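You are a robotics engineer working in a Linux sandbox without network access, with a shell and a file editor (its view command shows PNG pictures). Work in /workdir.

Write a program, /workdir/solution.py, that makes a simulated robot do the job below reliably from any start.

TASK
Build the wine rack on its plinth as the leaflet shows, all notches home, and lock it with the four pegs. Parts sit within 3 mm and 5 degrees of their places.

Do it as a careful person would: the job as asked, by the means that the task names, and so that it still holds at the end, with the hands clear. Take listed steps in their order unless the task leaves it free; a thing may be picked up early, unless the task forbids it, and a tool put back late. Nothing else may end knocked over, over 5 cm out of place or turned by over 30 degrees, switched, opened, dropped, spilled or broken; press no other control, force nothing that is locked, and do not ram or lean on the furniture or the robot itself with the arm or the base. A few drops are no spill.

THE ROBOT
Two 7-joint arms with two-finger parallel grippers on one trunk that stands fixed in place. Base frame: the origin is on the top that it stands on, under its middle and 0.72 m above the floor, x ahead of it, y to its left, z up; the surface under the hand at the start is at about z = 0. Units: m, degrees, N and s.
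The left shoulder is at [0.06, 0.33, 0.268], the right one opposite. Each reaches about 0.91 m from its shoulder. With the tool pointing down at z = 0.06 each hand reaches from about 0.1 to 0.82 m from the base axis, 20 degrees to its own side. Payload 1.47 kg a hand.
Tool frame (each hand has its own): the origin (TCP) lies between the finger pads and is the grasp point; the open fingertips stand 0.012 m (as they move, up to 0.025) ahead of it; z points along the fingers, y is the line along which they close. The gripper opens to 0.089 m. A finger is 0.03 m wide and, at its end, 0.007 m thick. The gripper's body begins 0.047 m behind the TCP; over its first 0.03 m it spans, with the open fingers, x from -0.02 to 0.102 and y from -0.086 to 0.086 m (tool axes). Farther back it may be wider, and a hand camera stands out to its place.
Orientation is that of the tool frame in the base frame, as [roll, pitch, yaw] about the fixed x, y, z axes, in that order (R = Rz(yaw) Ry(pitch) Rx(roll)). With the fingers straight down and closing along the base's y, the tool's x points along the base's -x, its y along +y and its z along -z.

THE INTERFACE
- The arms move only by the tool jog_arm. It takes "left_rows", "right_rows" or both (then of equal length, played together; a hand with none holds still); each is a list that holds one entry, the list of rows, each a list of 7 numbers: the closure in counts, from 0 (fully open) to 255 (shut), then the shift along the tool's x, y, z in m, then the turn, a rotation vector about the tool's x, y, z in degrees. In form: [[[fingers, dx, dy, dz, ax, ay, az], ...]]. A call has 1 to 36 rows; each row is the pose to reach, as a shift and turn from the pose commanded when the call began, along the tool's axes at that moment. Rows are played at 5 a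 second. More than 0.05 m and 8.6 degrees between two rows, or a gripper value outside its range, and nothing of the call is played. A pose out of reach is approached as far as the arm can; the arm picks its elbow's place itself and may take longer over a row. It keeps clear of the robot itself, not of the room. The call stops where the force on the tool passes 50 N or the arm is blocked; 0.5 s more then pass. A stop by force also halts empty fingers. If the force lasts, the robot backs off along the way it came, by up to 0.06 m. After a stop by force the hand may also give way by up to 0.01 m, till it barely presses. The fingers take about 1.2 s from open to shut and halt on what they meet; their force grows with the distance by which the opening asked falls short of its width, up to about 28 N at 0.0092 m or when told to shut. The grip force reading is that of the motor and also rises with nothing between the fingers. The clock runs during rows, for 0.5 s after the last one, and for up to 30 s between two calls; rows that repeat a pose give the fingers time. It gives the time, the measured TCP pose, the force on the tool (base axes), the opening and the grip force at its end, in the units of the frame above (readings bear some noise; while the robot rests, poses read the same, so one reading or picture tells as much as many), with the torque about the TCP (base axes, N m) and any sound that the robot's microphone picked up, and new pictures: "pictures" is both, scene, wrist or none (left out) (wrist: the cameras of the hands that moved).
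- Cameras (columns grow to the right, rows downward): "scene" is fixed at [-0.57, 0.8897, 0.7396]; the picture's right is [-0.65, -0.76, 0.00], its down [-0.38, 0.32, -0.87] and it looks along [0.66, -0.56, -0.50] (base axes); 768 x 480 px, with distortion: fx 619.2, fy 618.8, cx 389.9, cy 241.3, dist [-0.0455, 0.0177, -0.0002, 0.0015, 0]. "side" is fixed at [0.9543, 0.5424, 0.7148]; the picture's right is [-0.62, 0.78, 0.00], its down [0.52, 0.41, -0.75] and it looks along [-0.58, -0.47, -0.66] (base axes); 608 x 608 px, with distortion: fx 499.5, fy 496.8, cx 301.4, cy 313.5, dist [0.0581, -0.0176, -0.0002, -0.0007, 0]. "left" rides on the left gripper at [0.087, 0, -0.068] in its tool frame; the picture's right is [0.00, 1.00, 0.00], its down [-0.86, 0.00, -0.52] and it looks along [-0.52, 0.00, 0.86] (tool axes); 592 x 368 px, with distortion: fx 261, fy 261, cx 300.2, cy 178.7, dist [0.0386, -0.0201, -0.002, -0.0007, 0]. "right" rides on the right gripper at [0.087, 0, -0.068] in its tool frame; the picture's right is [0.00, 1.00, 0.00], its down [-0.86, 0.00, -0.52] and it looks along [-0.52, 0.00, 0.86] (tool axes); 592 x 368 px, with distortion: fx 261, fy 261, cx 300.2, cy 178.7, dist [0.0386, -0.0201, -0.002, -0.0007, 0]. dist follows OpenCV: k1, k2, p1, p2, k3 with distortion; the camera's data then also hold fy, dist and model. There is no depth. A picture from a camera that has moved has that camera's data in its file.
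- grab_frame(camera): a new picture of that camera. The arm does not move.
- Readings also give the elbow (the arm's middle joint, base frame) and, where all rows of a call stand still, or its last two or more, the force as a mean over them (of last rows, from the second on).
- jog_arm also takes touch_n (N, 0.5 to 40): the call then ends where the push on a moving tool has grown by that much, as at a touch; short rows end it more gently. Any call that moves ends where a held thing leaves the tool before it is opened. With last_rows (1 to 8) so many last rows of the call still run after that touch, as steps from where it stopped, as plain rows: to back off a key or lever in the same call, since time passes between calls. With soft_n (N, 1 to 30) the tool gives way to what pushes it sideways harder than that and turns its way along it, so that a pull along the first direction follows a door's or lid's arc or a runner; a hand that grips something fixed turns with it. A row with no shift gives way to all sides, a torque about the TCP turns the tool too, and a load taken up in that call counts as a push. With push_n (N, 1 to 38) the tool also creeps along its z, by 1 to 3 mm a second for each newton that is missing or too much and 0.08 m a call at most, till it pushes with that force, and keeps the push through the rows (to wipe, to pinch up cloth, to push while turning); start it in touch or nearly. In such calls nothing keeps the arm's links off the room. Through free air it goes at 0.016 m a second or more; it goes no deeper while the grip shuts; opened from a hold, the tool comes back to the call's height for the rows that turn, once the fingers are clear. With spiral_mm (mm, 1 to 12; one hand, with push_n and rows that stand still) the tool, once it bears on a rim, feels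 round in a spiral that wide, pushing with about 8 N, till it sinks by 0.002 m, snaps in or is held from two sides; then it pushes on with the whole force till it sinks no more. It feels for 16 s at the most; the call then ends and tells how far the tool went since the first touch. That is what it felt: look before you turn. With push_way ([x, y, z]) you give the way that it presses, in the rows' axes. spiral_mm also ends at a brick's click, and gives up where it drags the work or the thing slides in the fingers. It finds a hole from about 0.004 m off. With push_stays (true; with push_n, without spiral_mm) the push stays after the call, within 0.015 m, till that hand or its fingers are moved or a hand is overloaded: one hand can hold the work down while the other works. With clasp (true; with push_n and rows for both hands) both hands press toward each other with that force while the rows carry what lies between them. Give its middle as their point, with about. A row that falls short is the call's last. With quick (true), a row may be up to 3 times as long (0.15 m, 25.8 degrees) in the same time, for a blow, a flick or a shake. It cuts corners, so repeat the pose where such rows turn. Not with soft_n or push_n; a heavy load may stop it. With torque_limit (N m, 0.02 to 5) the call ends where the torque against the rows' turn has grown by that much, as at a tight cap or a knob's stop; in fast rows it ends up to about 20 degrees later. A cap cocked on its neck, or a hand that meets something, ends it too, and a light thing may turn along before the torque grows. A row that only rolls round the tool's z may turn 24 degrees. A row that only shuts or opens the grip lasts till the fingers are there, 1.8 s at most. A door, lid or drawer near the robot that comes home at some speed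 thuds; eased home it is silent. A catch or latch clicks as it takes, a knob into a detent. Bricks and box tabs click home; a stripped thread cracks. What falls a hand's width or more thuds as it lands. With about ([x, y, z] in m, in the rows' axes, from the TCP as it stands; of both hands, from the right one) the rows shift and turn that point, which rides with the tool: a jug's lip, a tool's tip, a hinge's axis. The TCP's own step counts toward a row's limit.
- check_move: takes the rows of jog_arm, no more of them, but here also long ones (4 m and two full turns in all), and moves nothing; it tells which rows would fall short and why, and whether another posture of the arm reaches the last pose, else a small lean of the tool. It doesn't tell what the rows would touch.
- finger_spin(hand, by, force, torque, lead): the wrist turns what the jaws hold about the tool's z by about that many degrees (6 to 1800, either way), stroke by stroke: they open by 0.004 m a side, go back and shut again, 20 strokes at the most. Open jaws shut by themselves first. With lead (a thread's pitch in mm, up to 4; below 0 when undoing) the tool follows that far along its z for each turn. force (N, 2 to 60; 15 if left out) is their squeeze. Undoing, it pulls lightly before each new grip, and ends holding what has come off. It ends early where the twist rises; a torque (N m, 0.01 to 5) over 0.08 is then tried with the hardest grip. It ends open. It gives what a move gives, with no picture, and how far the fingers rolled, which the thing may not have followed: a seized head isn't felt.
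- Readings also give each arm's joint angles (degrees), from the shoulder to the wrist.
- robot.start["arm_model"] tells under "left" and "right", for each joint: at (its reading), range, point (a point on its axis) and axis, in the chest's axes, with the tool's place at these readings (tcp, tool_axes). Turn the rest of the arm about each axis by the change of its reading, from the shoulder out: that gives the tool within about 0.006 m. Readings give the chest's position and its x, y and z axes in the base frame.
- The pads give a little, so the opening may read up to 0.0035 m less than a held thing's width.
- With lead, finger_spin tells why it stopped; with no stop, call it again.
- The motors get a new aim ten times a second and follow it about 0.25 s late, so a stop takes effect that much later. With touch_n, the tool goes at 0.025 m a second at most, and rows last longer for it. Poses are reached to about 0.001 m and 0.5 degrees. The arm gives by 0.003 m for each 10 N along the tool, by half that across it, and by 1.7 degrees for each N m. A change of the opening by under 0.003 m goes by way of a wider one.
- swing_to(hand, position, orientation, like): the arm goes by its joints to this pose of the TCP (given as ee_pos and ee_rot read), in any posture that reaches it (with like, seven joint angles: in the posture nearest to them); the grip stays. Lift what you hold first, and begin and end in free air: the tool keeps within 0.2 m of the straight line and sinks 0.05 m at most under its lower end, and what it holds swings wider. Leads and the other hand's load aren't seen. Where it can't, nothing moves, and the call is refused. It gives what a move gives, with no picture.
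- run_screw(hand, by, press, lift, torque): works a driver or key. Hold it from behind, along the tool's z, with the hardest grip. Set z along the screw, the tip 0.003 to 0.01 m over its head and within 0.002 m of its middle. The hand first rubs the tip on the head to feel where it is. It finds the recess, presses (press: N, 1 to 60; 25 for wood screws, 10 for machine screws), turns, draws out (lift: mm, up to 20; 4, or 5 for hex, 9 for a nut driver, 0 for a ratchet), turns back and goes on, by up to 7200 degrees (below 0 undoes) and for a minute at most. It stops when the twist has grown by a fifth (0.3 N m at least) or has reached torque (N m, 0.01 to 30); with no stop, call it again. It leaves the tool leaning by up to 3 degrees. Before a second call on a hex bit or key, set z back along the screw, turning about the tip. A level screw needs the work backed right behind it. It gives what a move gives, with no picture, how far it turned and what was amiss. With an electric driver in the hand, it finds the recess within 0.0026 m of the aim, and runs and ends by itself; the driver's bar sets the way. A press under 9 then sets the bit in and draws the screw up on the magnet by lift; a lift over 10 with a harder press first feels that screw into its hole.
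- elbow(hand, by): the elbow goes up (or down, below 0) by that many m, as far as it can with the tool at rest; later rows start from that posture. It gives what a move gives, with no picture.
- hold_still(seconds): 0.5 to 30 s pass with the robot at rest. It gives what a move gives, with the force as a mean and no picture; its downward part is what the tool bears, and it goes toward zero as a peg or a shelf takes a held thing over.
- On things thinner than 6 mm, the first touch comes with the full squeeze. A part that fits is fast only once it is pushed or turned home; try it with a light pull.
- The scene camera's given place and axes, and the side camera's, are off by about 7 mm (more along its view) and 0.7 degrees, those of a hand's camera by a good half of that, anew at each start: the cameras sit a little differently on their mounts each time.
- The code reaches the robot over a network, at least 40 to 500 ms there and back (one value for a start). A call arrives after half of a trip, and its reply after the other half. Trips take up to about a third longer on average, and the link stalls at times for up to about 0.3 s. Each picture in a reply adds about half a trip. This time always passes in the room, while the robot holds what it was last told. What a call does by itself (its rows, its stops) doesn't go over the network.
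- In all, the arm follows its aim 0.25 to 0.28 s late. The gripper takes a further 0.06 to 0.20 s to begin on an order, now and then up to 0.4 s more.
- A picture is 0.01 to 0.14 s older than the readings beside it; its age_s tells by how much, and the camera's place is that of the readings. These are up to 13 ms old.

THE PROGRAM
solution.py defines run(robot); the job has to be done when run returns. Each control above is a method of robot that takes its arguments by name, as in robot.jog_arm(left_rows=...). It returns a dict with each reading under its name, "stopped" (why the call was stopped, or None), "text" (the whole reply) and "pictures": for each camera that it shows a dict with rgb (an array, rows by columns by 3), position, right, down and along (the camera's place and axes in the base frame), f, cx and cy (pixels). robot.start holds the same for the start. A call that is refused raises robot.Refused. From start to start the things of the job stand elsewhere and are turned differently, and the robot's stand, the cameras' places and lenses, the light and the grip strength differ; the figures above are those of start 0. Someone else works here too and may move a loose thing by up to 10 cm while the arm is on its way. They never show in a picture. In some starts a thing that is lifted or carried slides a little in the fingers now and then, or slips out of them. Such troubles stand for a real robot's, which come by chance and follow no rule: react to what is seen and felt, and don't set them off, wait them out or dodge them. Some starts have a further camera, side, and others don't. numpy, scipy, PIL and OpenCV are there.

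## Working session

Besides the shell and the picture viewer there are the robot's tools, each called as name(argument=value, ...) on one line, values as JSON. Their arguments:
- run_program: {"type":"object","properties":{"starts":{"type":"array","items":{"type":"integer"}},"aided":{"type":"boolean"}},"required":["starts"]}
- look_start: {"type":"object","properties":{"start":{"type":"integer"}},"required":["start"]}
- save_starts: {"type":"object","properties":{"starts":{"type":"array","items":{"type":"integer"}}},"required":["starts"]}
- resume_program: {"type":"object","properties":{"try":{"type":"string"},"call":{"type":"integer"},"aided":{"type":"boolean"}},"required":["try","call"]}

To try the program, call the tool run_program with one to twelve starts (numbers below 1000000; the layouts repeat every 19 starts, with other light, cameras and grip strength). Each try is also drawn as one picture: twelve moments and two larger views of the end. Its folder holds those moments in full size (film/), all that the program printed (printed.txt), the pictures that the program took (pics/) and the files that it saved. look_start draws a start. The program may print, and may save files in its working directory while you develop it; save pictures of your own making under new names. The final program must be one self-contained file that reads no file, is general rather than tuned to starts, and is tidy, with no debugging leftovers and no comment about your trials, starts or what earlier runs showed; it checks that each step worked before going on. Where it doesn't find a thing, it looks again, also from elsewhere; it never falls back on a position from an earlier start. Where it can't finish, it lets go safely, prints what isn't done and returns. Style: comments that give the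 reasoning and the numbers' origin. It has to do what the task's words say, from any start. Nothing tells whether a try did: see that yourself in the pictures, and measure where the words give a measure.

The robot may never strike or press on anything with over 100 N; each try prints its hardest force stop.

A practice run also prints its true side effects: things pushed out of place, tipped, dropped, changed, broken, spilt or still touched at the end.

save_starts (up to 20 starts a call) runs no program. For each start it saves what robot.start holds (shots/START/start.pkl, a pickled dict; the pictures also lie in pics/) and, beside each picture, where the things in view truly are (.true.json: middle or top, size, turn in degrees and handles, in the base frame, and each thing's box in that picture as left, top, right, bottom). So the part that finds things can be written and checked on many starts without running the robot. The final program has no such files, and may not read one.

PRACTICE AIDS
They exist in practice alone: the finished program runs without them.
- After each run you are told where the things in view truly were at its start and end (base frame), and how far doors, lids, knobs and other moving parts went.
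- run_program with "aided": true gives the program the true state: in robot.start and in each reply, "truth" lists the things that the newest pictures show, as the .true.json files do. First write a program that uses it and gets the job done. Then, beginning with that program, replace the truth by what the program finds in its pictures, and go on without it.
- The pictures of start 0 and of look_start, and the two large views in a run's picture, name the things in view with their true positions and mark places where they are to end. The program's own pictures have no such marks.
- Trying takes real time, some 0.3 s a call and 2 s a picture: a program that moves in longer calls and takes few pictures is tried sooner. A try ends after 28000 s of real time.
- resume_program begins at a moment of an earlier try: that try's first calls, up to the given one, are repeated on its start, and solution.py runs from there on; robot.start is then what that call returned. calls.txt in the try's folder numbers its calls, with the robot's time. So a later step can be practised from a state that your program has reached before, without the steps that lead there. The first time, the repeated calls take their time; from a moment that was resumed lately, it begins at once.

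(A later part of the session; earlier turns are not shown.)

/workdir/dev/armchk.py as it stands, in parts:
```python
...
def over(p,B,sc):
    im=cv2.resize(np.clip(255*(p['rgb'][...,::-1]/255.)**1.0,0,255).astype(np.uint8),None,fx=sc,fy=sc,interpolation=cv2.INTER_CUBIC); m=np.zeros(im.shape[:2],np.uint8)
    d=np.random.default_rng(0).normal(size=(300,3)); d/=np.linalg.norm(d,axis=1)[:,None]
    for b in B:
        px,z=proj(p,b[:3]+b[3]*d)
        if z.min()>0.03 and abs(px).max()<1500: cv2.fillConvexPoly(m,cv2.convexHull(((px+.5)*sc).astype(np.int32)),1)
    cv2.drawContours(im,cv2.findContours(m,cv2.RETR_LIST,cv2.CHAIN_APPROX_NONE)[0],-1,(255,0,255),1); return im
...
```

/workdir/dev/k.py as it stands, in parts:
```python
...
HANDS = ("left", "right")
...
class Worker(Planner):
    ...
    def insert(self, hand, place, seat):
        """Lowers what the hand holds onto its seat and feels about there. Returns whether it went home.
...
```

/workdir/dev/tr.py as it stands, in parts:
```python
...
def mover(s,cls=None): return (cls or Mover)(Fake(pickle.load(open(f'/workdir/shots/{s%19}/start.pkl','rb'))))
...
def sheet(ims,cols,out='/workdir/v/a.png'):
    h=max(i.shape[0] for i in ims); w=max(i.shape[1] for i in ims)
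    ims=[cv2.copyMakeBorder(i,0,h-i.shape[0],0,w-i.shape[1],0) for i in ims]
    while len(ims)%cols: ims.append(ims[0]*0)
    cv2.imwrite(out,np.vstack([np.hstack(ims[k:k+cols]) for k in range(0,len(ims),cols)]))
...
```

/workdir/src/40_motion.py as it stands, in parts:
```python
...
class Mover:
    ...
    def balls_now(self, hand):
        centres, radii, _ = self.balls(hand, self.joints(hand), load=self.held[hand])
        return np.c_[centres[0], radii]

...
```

View /workdir/v/a.png

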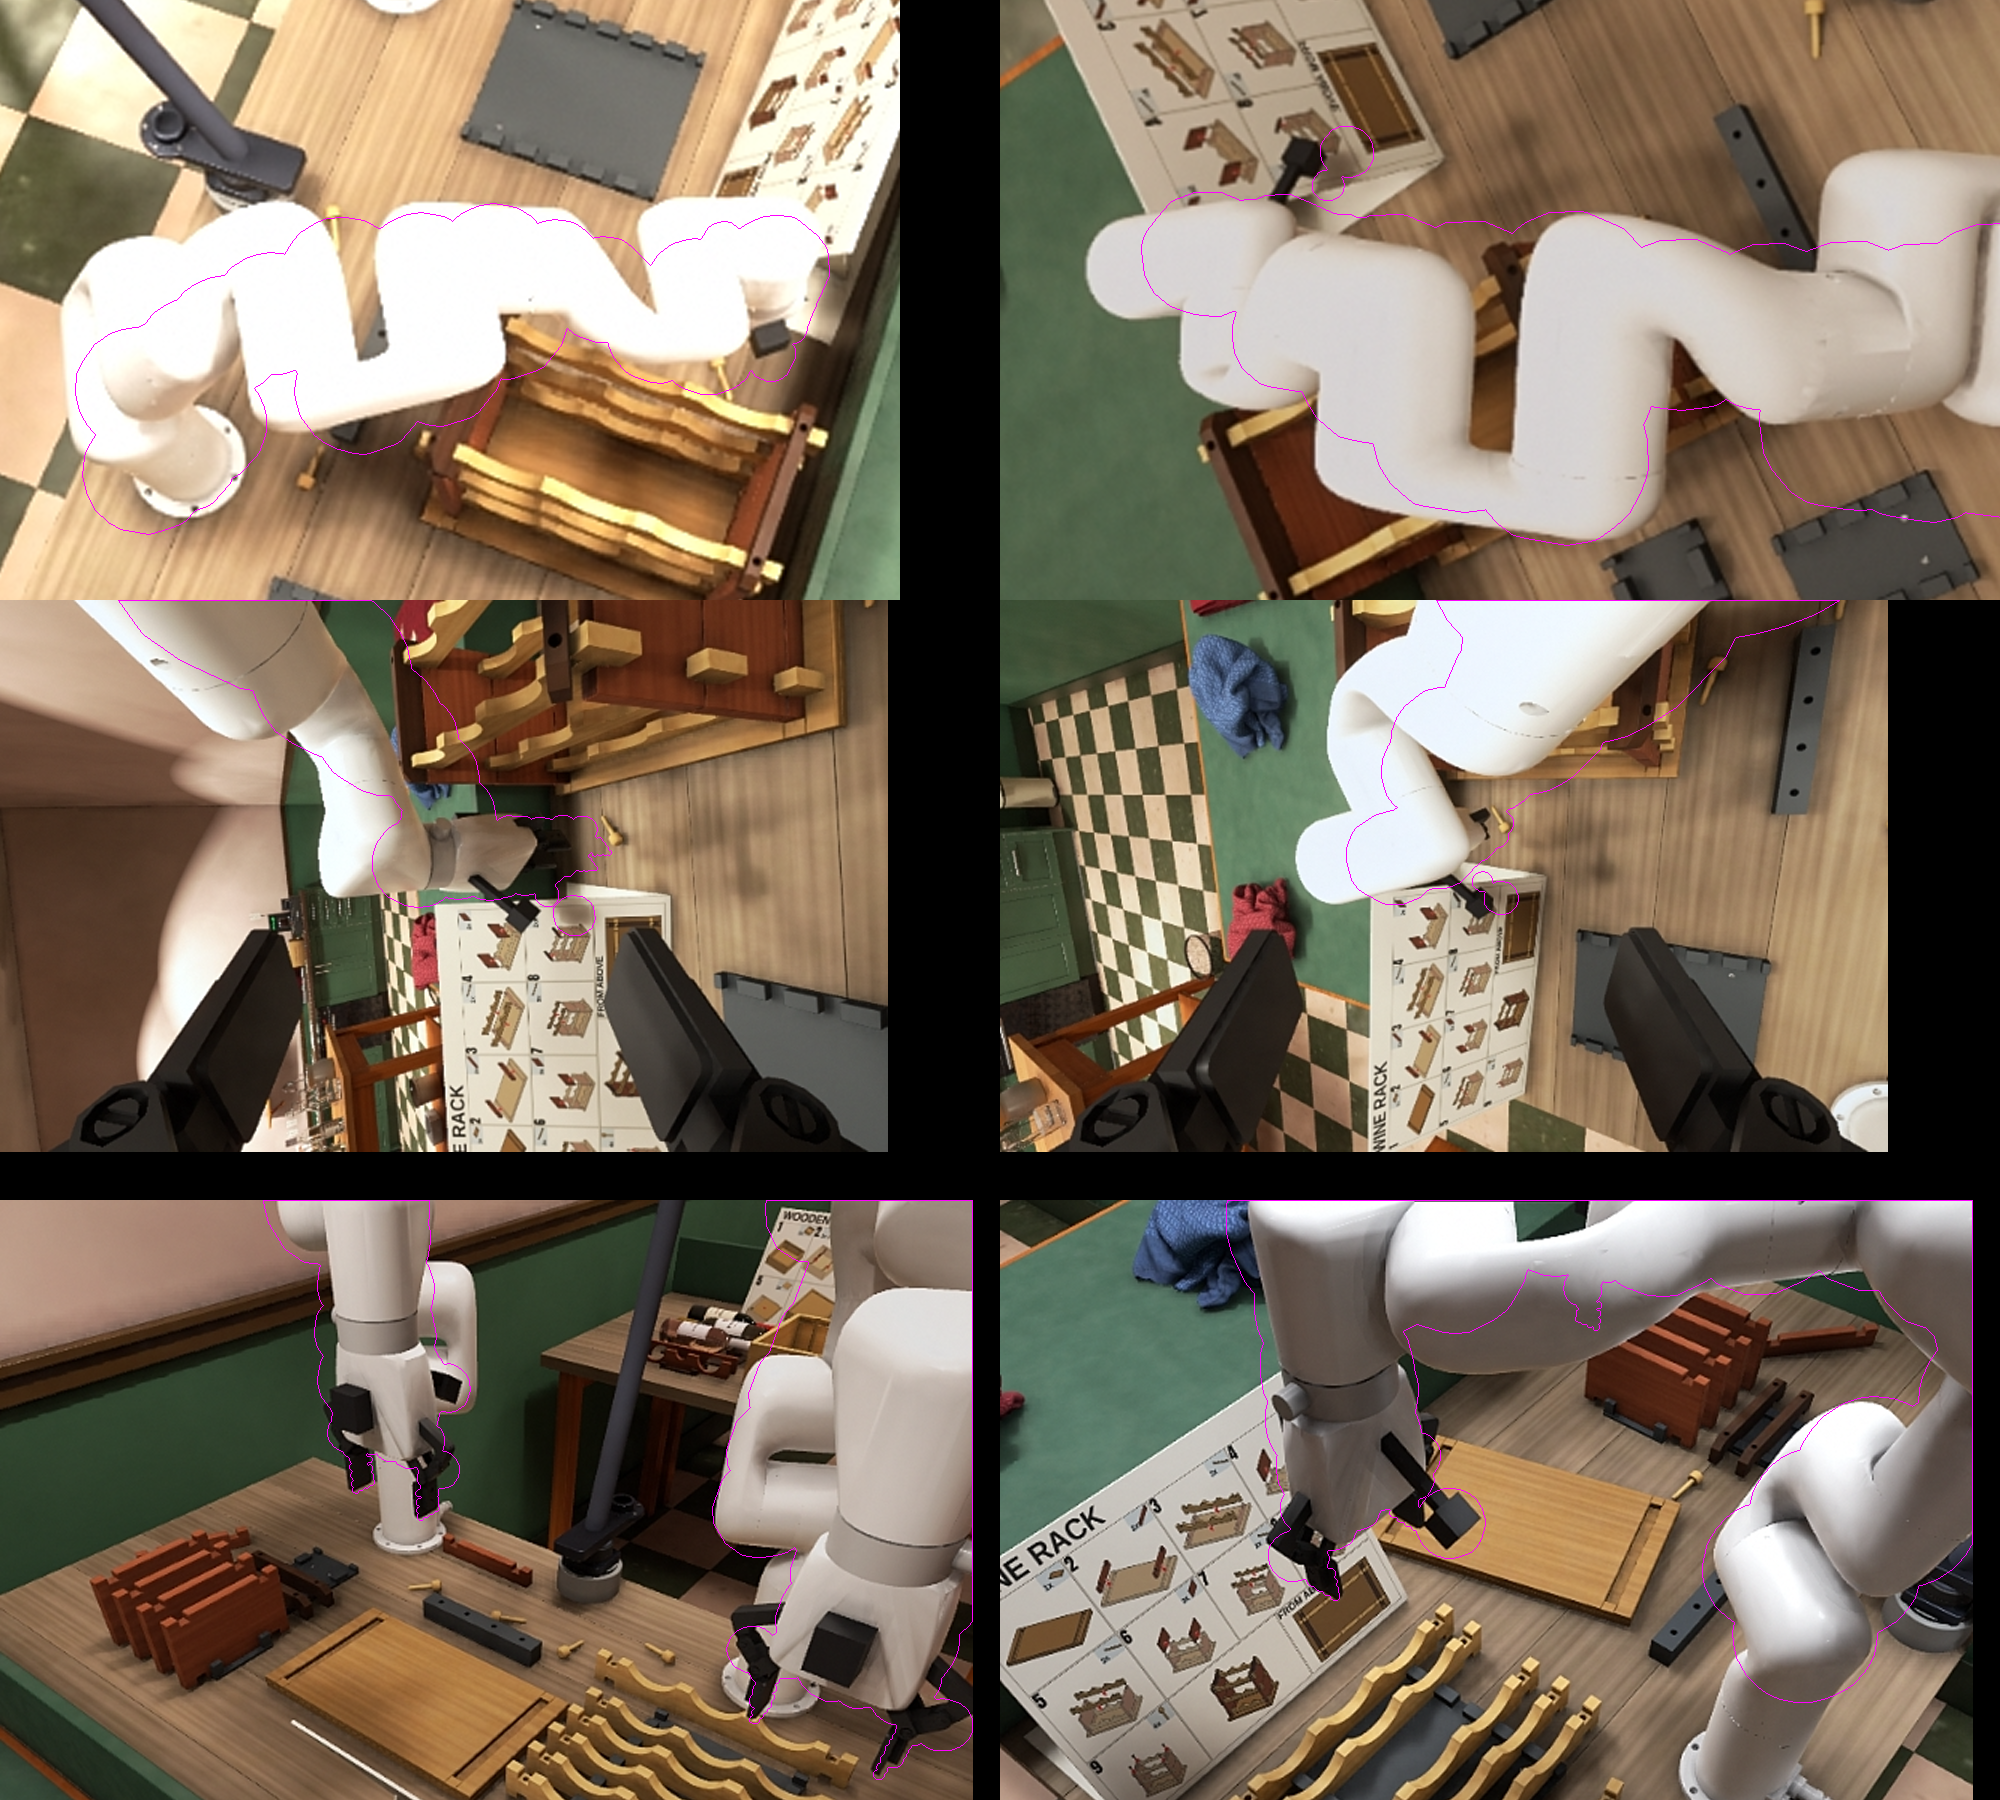

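```bash
cd /workdir && python3 - <<'EOF'
import sys; sys.path.insert(0,'dev')
from armchk import *
m=mover(0)
for h in HANDS: print(h,m.arms[h].axes.tolist(),m.arms[h].points.round(3).tolist())
ims=[]
for s in (0,1,2,5,7,9):
    m=mover(s); B=np.vstack([m.balls_now(h) for h in HANDS]); ims.append(over(m.last['pictures']['scene'],B,1.3))
sheet(ims,2)
EOF
```

```text
left [[0.0, 0.0, -1.0], [0.0, 1.0, 0.0], [0.0, 0.0, -1.0], [0.0, 1.0, -0.0], [0.0, -0.0, -1.0], [0.0, 1.0, -0.0], [0.0, -0.0, -1.0]] [[0.06, 0.33, 0.268], [0.06, 0.33, 0.268], [0.06, 0.33, 0.561], [0.112, 0.33, 0.561], [0.035, 0.33, 0.904], [0.035, 0.33, 0.904], [-0.041, 0.33, 1.001]]
right [[0.0, 0.0, 1.0], [-0.0, 1.0, 0.0], [0.0, 0.0, 1.0], [0.0, 1.0, -0.0], [0.0, 0.0, 1.0], [0.0, 1.0, -0.0], [0.0, 0.0, 1.0]] [[0.06, -0.33, 0.268], [0.06, -0.33, 0.268], [0.06, -0.33, 0.561], [0.112, -0.33, 0.561], [0.035, -0.33, 0.904], [0.035, -0.33, 0.904], [-0.041, -0.33, 1.001]]
```

View /workdir/v/a.png

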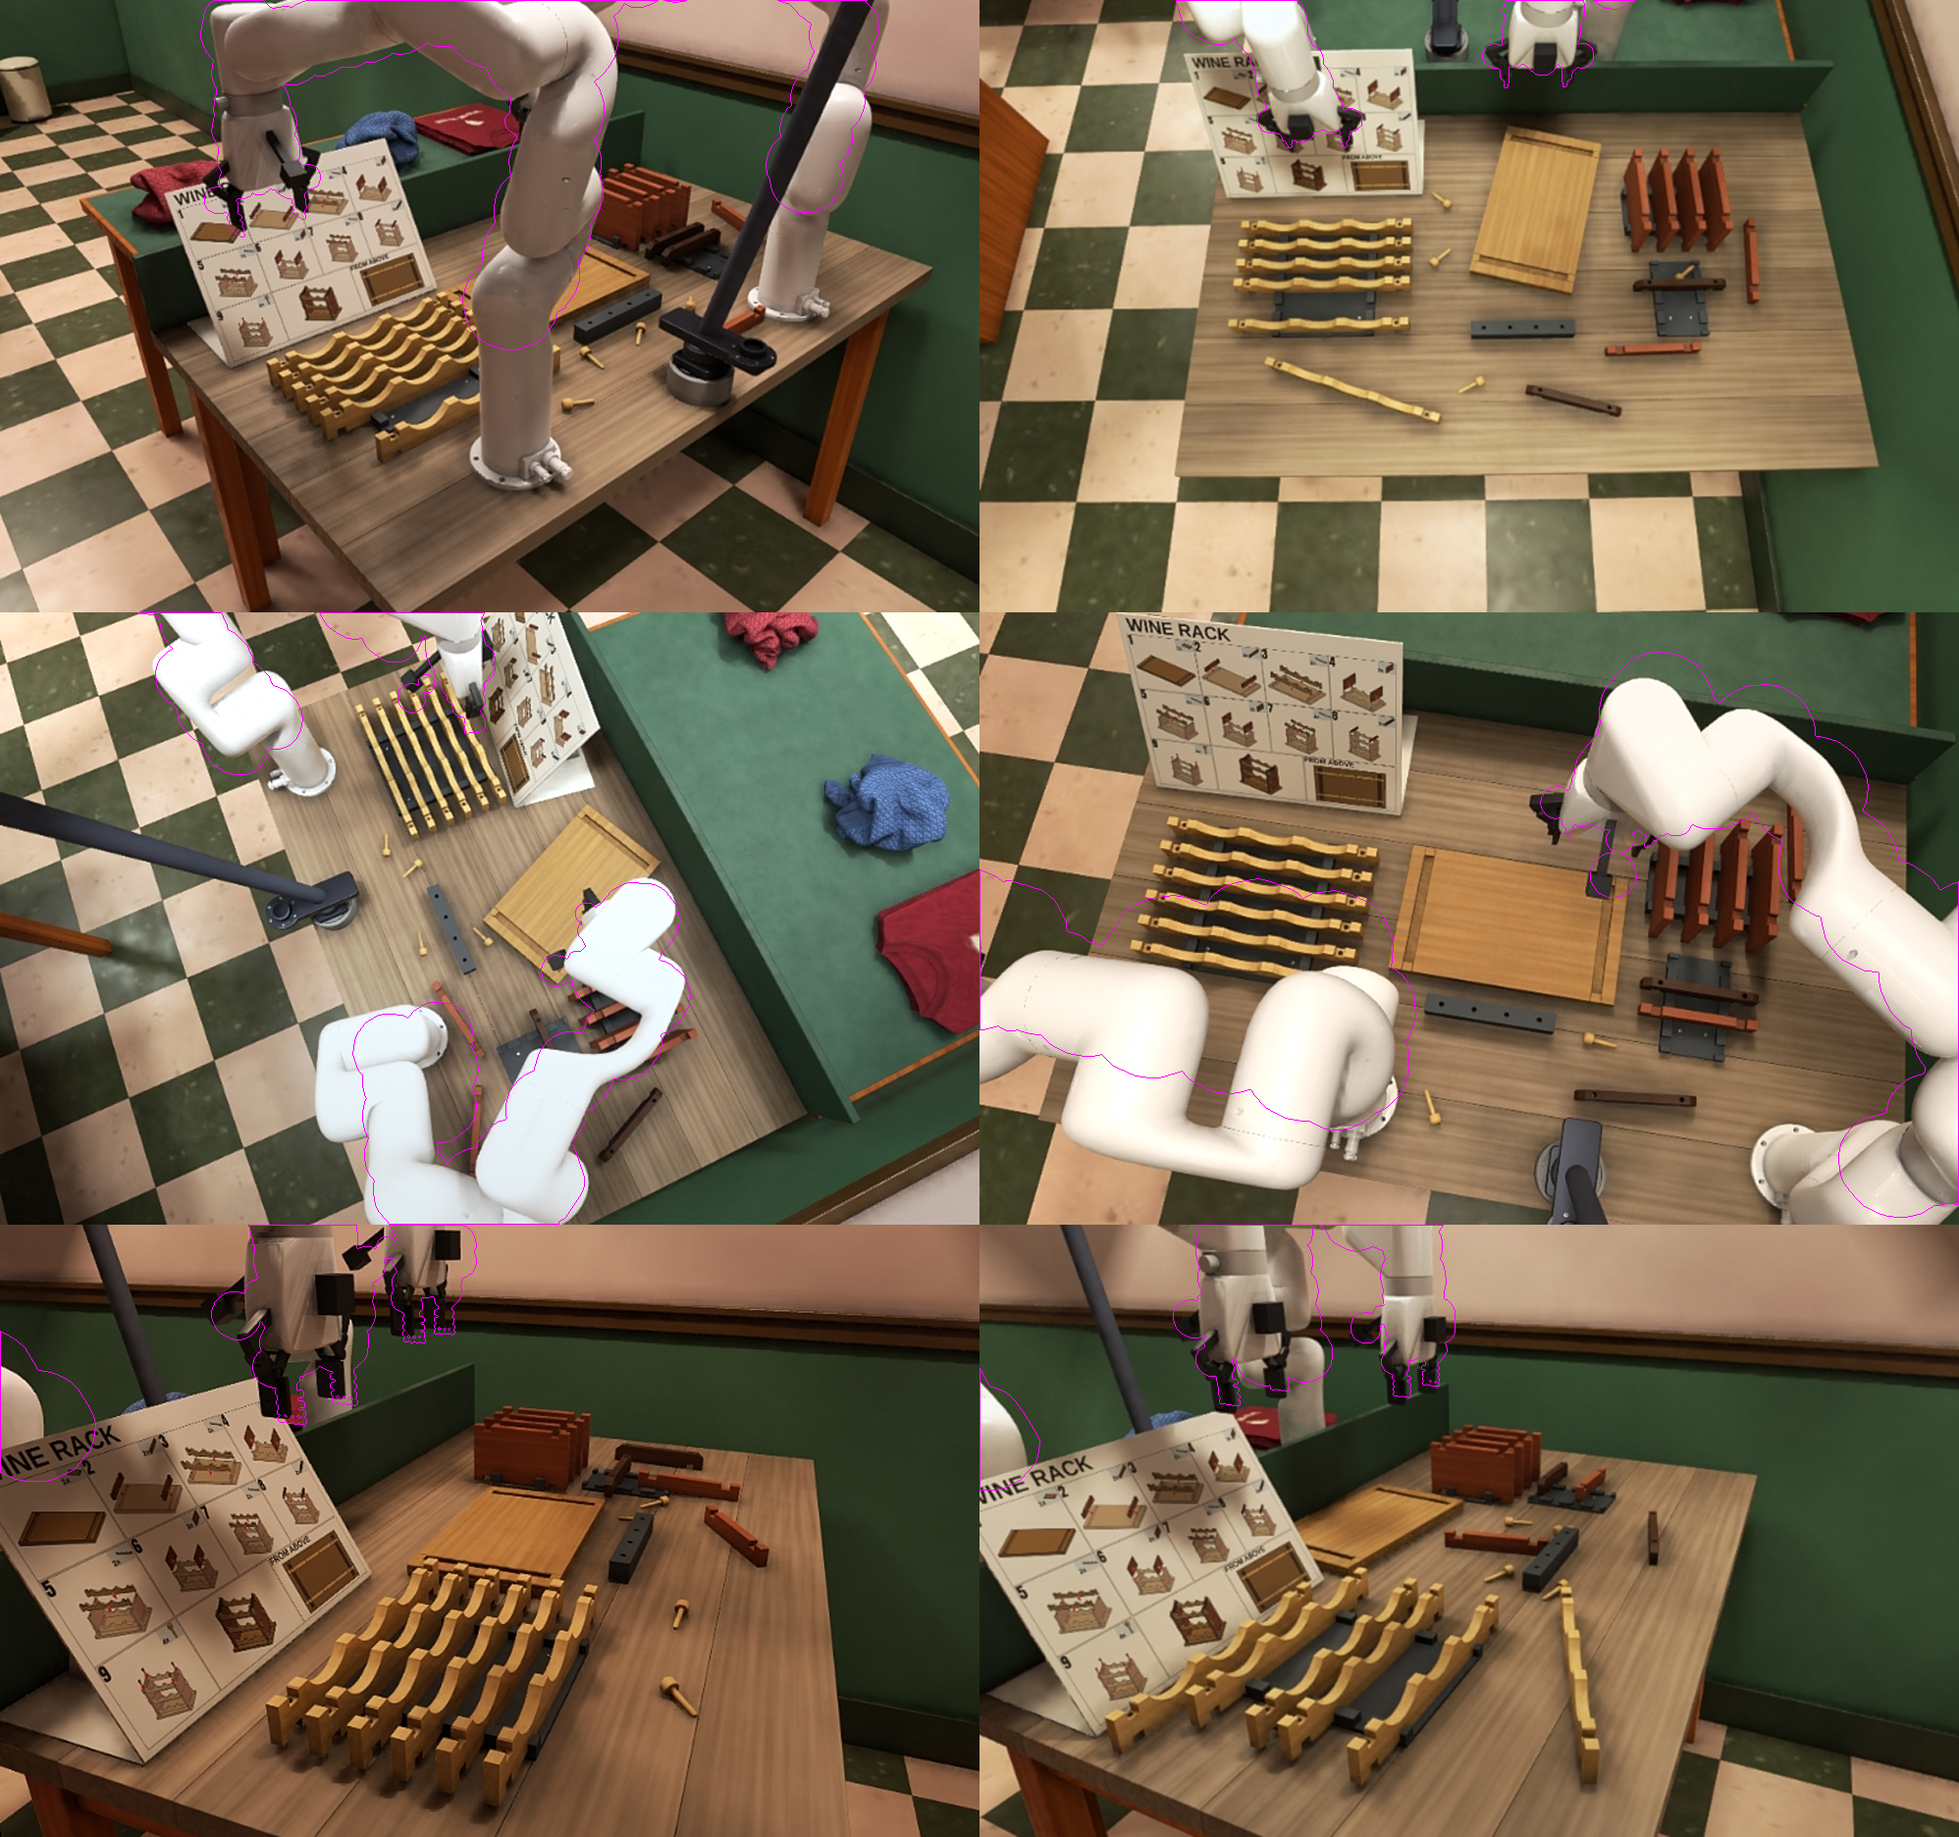

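```bash
cd /workdir && wc -l src/*.py && cat src/10_math.py src/20_kin.py
```

```text
    93 src/10_math.py
    92 src/20_kin.py
   217 src/30_shapes.py
   388 src/40_motion.py
   334 src/50_sight.py
   205 src/55_find.py
   329 src/60_watch.py
   344 src/70_plan.py
   273 src/80_work.py
   170 src/85_build.py
    11 src/90_run.py
  2456 total
import collections
import contextlib
import functools
import itertools
import math

import cv2
import numpy as np
from scipy.linalg import block_diag
from scipy.spatial.transform import Rotation

X, Y, Z = np.eye(3)
HANDS = ("left", "right")


# ---------------------------------------------------------------- poses
# A pose is a 4 x 4 matrix; lengths are in metres, angles in degrees unless a name says otherwise.

def pose(position=(0, 0, 0), rotation=np.eye(3)):
    t = np.eye(4)
    t[:3, :3], t[:3, 3] = rotation, position
    return t


def shift(x=0.0, y=0.0, z=0.0):
    return pose((x, y, z))


def turn(axis, degrees):
    return pose(rotation=cv2.Rodrigues(np.asarray(axis, float) * math.radians(degrees))[0])


def twist(v):
    """The pose for a small motion: v holds a shift and a rotation vector in radians."""
    return pose(v[:3], cv2.Rodrigues(np.array(v[3:], float))[0])


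def untwist(t):
    return np.r_[t[:3, 3], Rotation.from_matrix(t[:3, :3]).as_rotvec()]


def inverse(t):
    return pose(-t[:3, :3].T @ t[:3, 3], t[:3, :3].T)


def apply(t, points):
    return np.asarray(points, float) @ t[:3, :3].T + t[:3, 3]


def apply_all(poses, points):
    poses = np.asarray(poses)
    return points @ poses[:, :3, :3].transpose(0, 2, 1) + poses[:, None, :3, 3]


def unit(v):
    return v / np.maximum(np.linalg.norm(v, axis=-1, keepdims=True), 1e-12)


def sind(degrees):
    return math.sin(math.radians(degrees))


def cosd(degrees):
    return math.cos(math.radians(degrees))


def flat(x, y, z, yaw):
    return shift(x, y, z) @ turn(Z, yaw)


def yaw_of(t):
    return math.degrees(math.atan2(t[1, 0], t[0, 0]))


def wrap(degrees, period=360.0):
    return (degrees + period / 2) % period - period / 2


def apart(a, b):
    """Distance and angle between two poses."""
    v = untwist(inverse(a) @ b)
    return np.linalg.norm(v[:3]), math.degrees(np.linalg.norm(v[3:]))


def blend(a, b, share):
    return a @ twist(untwist(inverse(a) @ b) * share)


def other(hand):
    return HANDS[1 - HANDS.index(hand)]


DOWN = pose(rotation=np.diag([1.0, -1.0, -1.0]))  # fingers straight down, hand camera toward +x


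# ---------------------------------------------------------------- kinematics

def spin(axis, radians):
    """Rotation matrices about one axis for an array of angles."""
    k = np.cross(np.eye(3), axis)
    a = np.asarray(radians)[..., None, None]
    return np.eye(3) + np.sin(a) * k + (1 - np.cos(a)) * (k @ k)


class Arm:
    """One arm's geometry, taken from arm_model and turned back to all joints at zero (stretched upward).

    The robot's own solver lets the elbow drift on long turns, so postures are chosen here, always with
    the elbow in the upright plane through the shoulder (third joint at zero)."""

    def __init__(self, model, chest):
        self.limits = np.array(model["range"], float)
        t, axes, points = chest, [], []
        for at, point, axis in zip(model["at"], model["point"], model["axis"]):
            axes.append(np.round(t[:3, :3] @ axis))  # at zero each axis lies along one of the base's
            points.append(apply(t, point))
            t = t @ shift(*point) @ turn(unit(np.array(axis)), -at) @ inverse(shift(*point))
        self.axes, self.points = np.array(axes), np.array(points)
        self.tool = pose(apply(t, model["tcp"]), np.round(t[:3, :3] @ np.array(model["tool_axes"]).T))
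        self.shoulder = self.points[1]
        self.upper, self.fore = self.points[3] - self.points[1], self.points[5] - self.points[3]
        self.offset, _, self.length = self.tool[:3, 3] - self.points[5]

    def links(self, q):
        """For postures (n, 7): how each link has moved from its place at zero, (n, 7, 4, 4)."""
        q = np.radians(np.atleast_2d(q))
        out, t = np.zeros((len(q), 7, 4, 4)), np.eye(4)
        for j in range(7):
            step = np.tile(np.eye(4), (len(q), 1, 1))
            step[:, :3, :3] = spin(self.axes[j], q[:, j])
            step[:, :3, 3] = self.points[j] - step[:, :3, :3] @ self.points[j]
            out[:, j] = t = t @ step
        return out

    def forward(self, q):
        return self.links(q)[:, 6] @ self.tool

    def _reach(self, wrist):
        """First, second and fourth joint (radians) for wrist centres, and the cosine of the elbow's bend."""
        d = wrist - self.shoulder
        a, b = np.linalg.norm(self.upper), np.linalg.norm(self.fore)
        lean_a, lean_b = math.atan2(self.upper[0], self.upper[2]), math.atan2(self.fore[0], self.fore[2])
        cosine = ((d ** 2).sum(-1) - a * a - b * b) / (2 * a * b)
        bend = np.arccos(np.clip(cosine, -1, 1))
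        lift = np.arctan2(np.hypot(d[..., 0], d[..., 1]), d[..., 2])
        lift = lift - np.arctan2(b * np.sin(bend), a + b * np.cos(bend))
        return np.arctan2(d[..., 1], d[..., 0]), lift - lean_a, bend + lean_a - lean_b, cosine

    def postures(self, tool):
        """All postures for a tool pose that keep clear of joint ends and singular places.

        The wrist centre lies on a circle round the tool's axis; it is right where the forearm lies in
        the plane of that axis and the centre, which a scan round the circle finds."""
        r, z = tool[:3, :3], tool[:3, 2]

        def trial(angle):
            out = np.cos(angle)[:, None] * r[:, 0] + np.sin(angle)[:, None] * r[:, 1]
            q1, q2, q4, cosine = self._reach(tool[:3, 3] - self.length * z - self.offset * out)
            forearm = np.c_[np.sin(q2 + q4) * np.cos(q1), np.sin(q2 + q4) * np.sin(q1), np.cos(q2 + q4)]
            across = np.cos(angle)[:, None] * r[:, 1] - np.sin(angle)[:, None] * r[:, 0]
            return (forearm * across).sum(1), q1, q2, q4, cosine, forearm, out, across

        angle = np.linspace(-np.pi, np.pi, 121) + 1e-4
        miss = trial(angle)[0]
        i = np.flatnonzero(miss[:-1] * miss[1:] < 0)
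        angle = angle[i] + (angle[1] - angle[0]) * miss[i] / (miss[i] - miss[i + 1])
        miss, q1, q2, q4, cosine, forearm, out, across = trial(angle)
        level = np.c_[-np.sin(q1), np.cos(q1), 0 * q1]
        q5 = np.arctan2((np.cross(level, across) * forearm).sum(1), (level * across).sum(1))
        q6 = np.arctan2(-(forearm * out).sum(1), forearm @ z)
        q7 = math.atan2(self.tool[1, 0], self.tool[0, 0]) + angle
        q = np.degrees(np.c_[q1, q2, 0 * q1, q4, q5, q6, -q7]) * self.axes.sum(1)
        q[:, 6] = wrap(q[:, 6])
        good = (cosine < 0.965) & (cosine > -1) & (abs(miss) < 0.01)  # the elbow is bent by 15 degrees or more
        # Where the wrist passes through straight, swing_to may end with the elbow anywhere; so it bends one way only.
        good &= (q[:, 5] > 15) & (q[:, 5] < 150) & (abs(q[:, 4]) < 130)
        good &= ((q > self.limits[:, 0] + 6) & (q < self.limits[:, 1] - 6)).all(1)
        return q[good]

    def posture(self, tool, near=None):
        """The posture nearest to another, else the one with the least rolled forearm; None out of reach."""
        found = self.postures(tool)
        if not len(found):
            return None
        return found[np.argmin(abs(found[:, 4]) if near is None else abs(found - near).sum(1))]
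```

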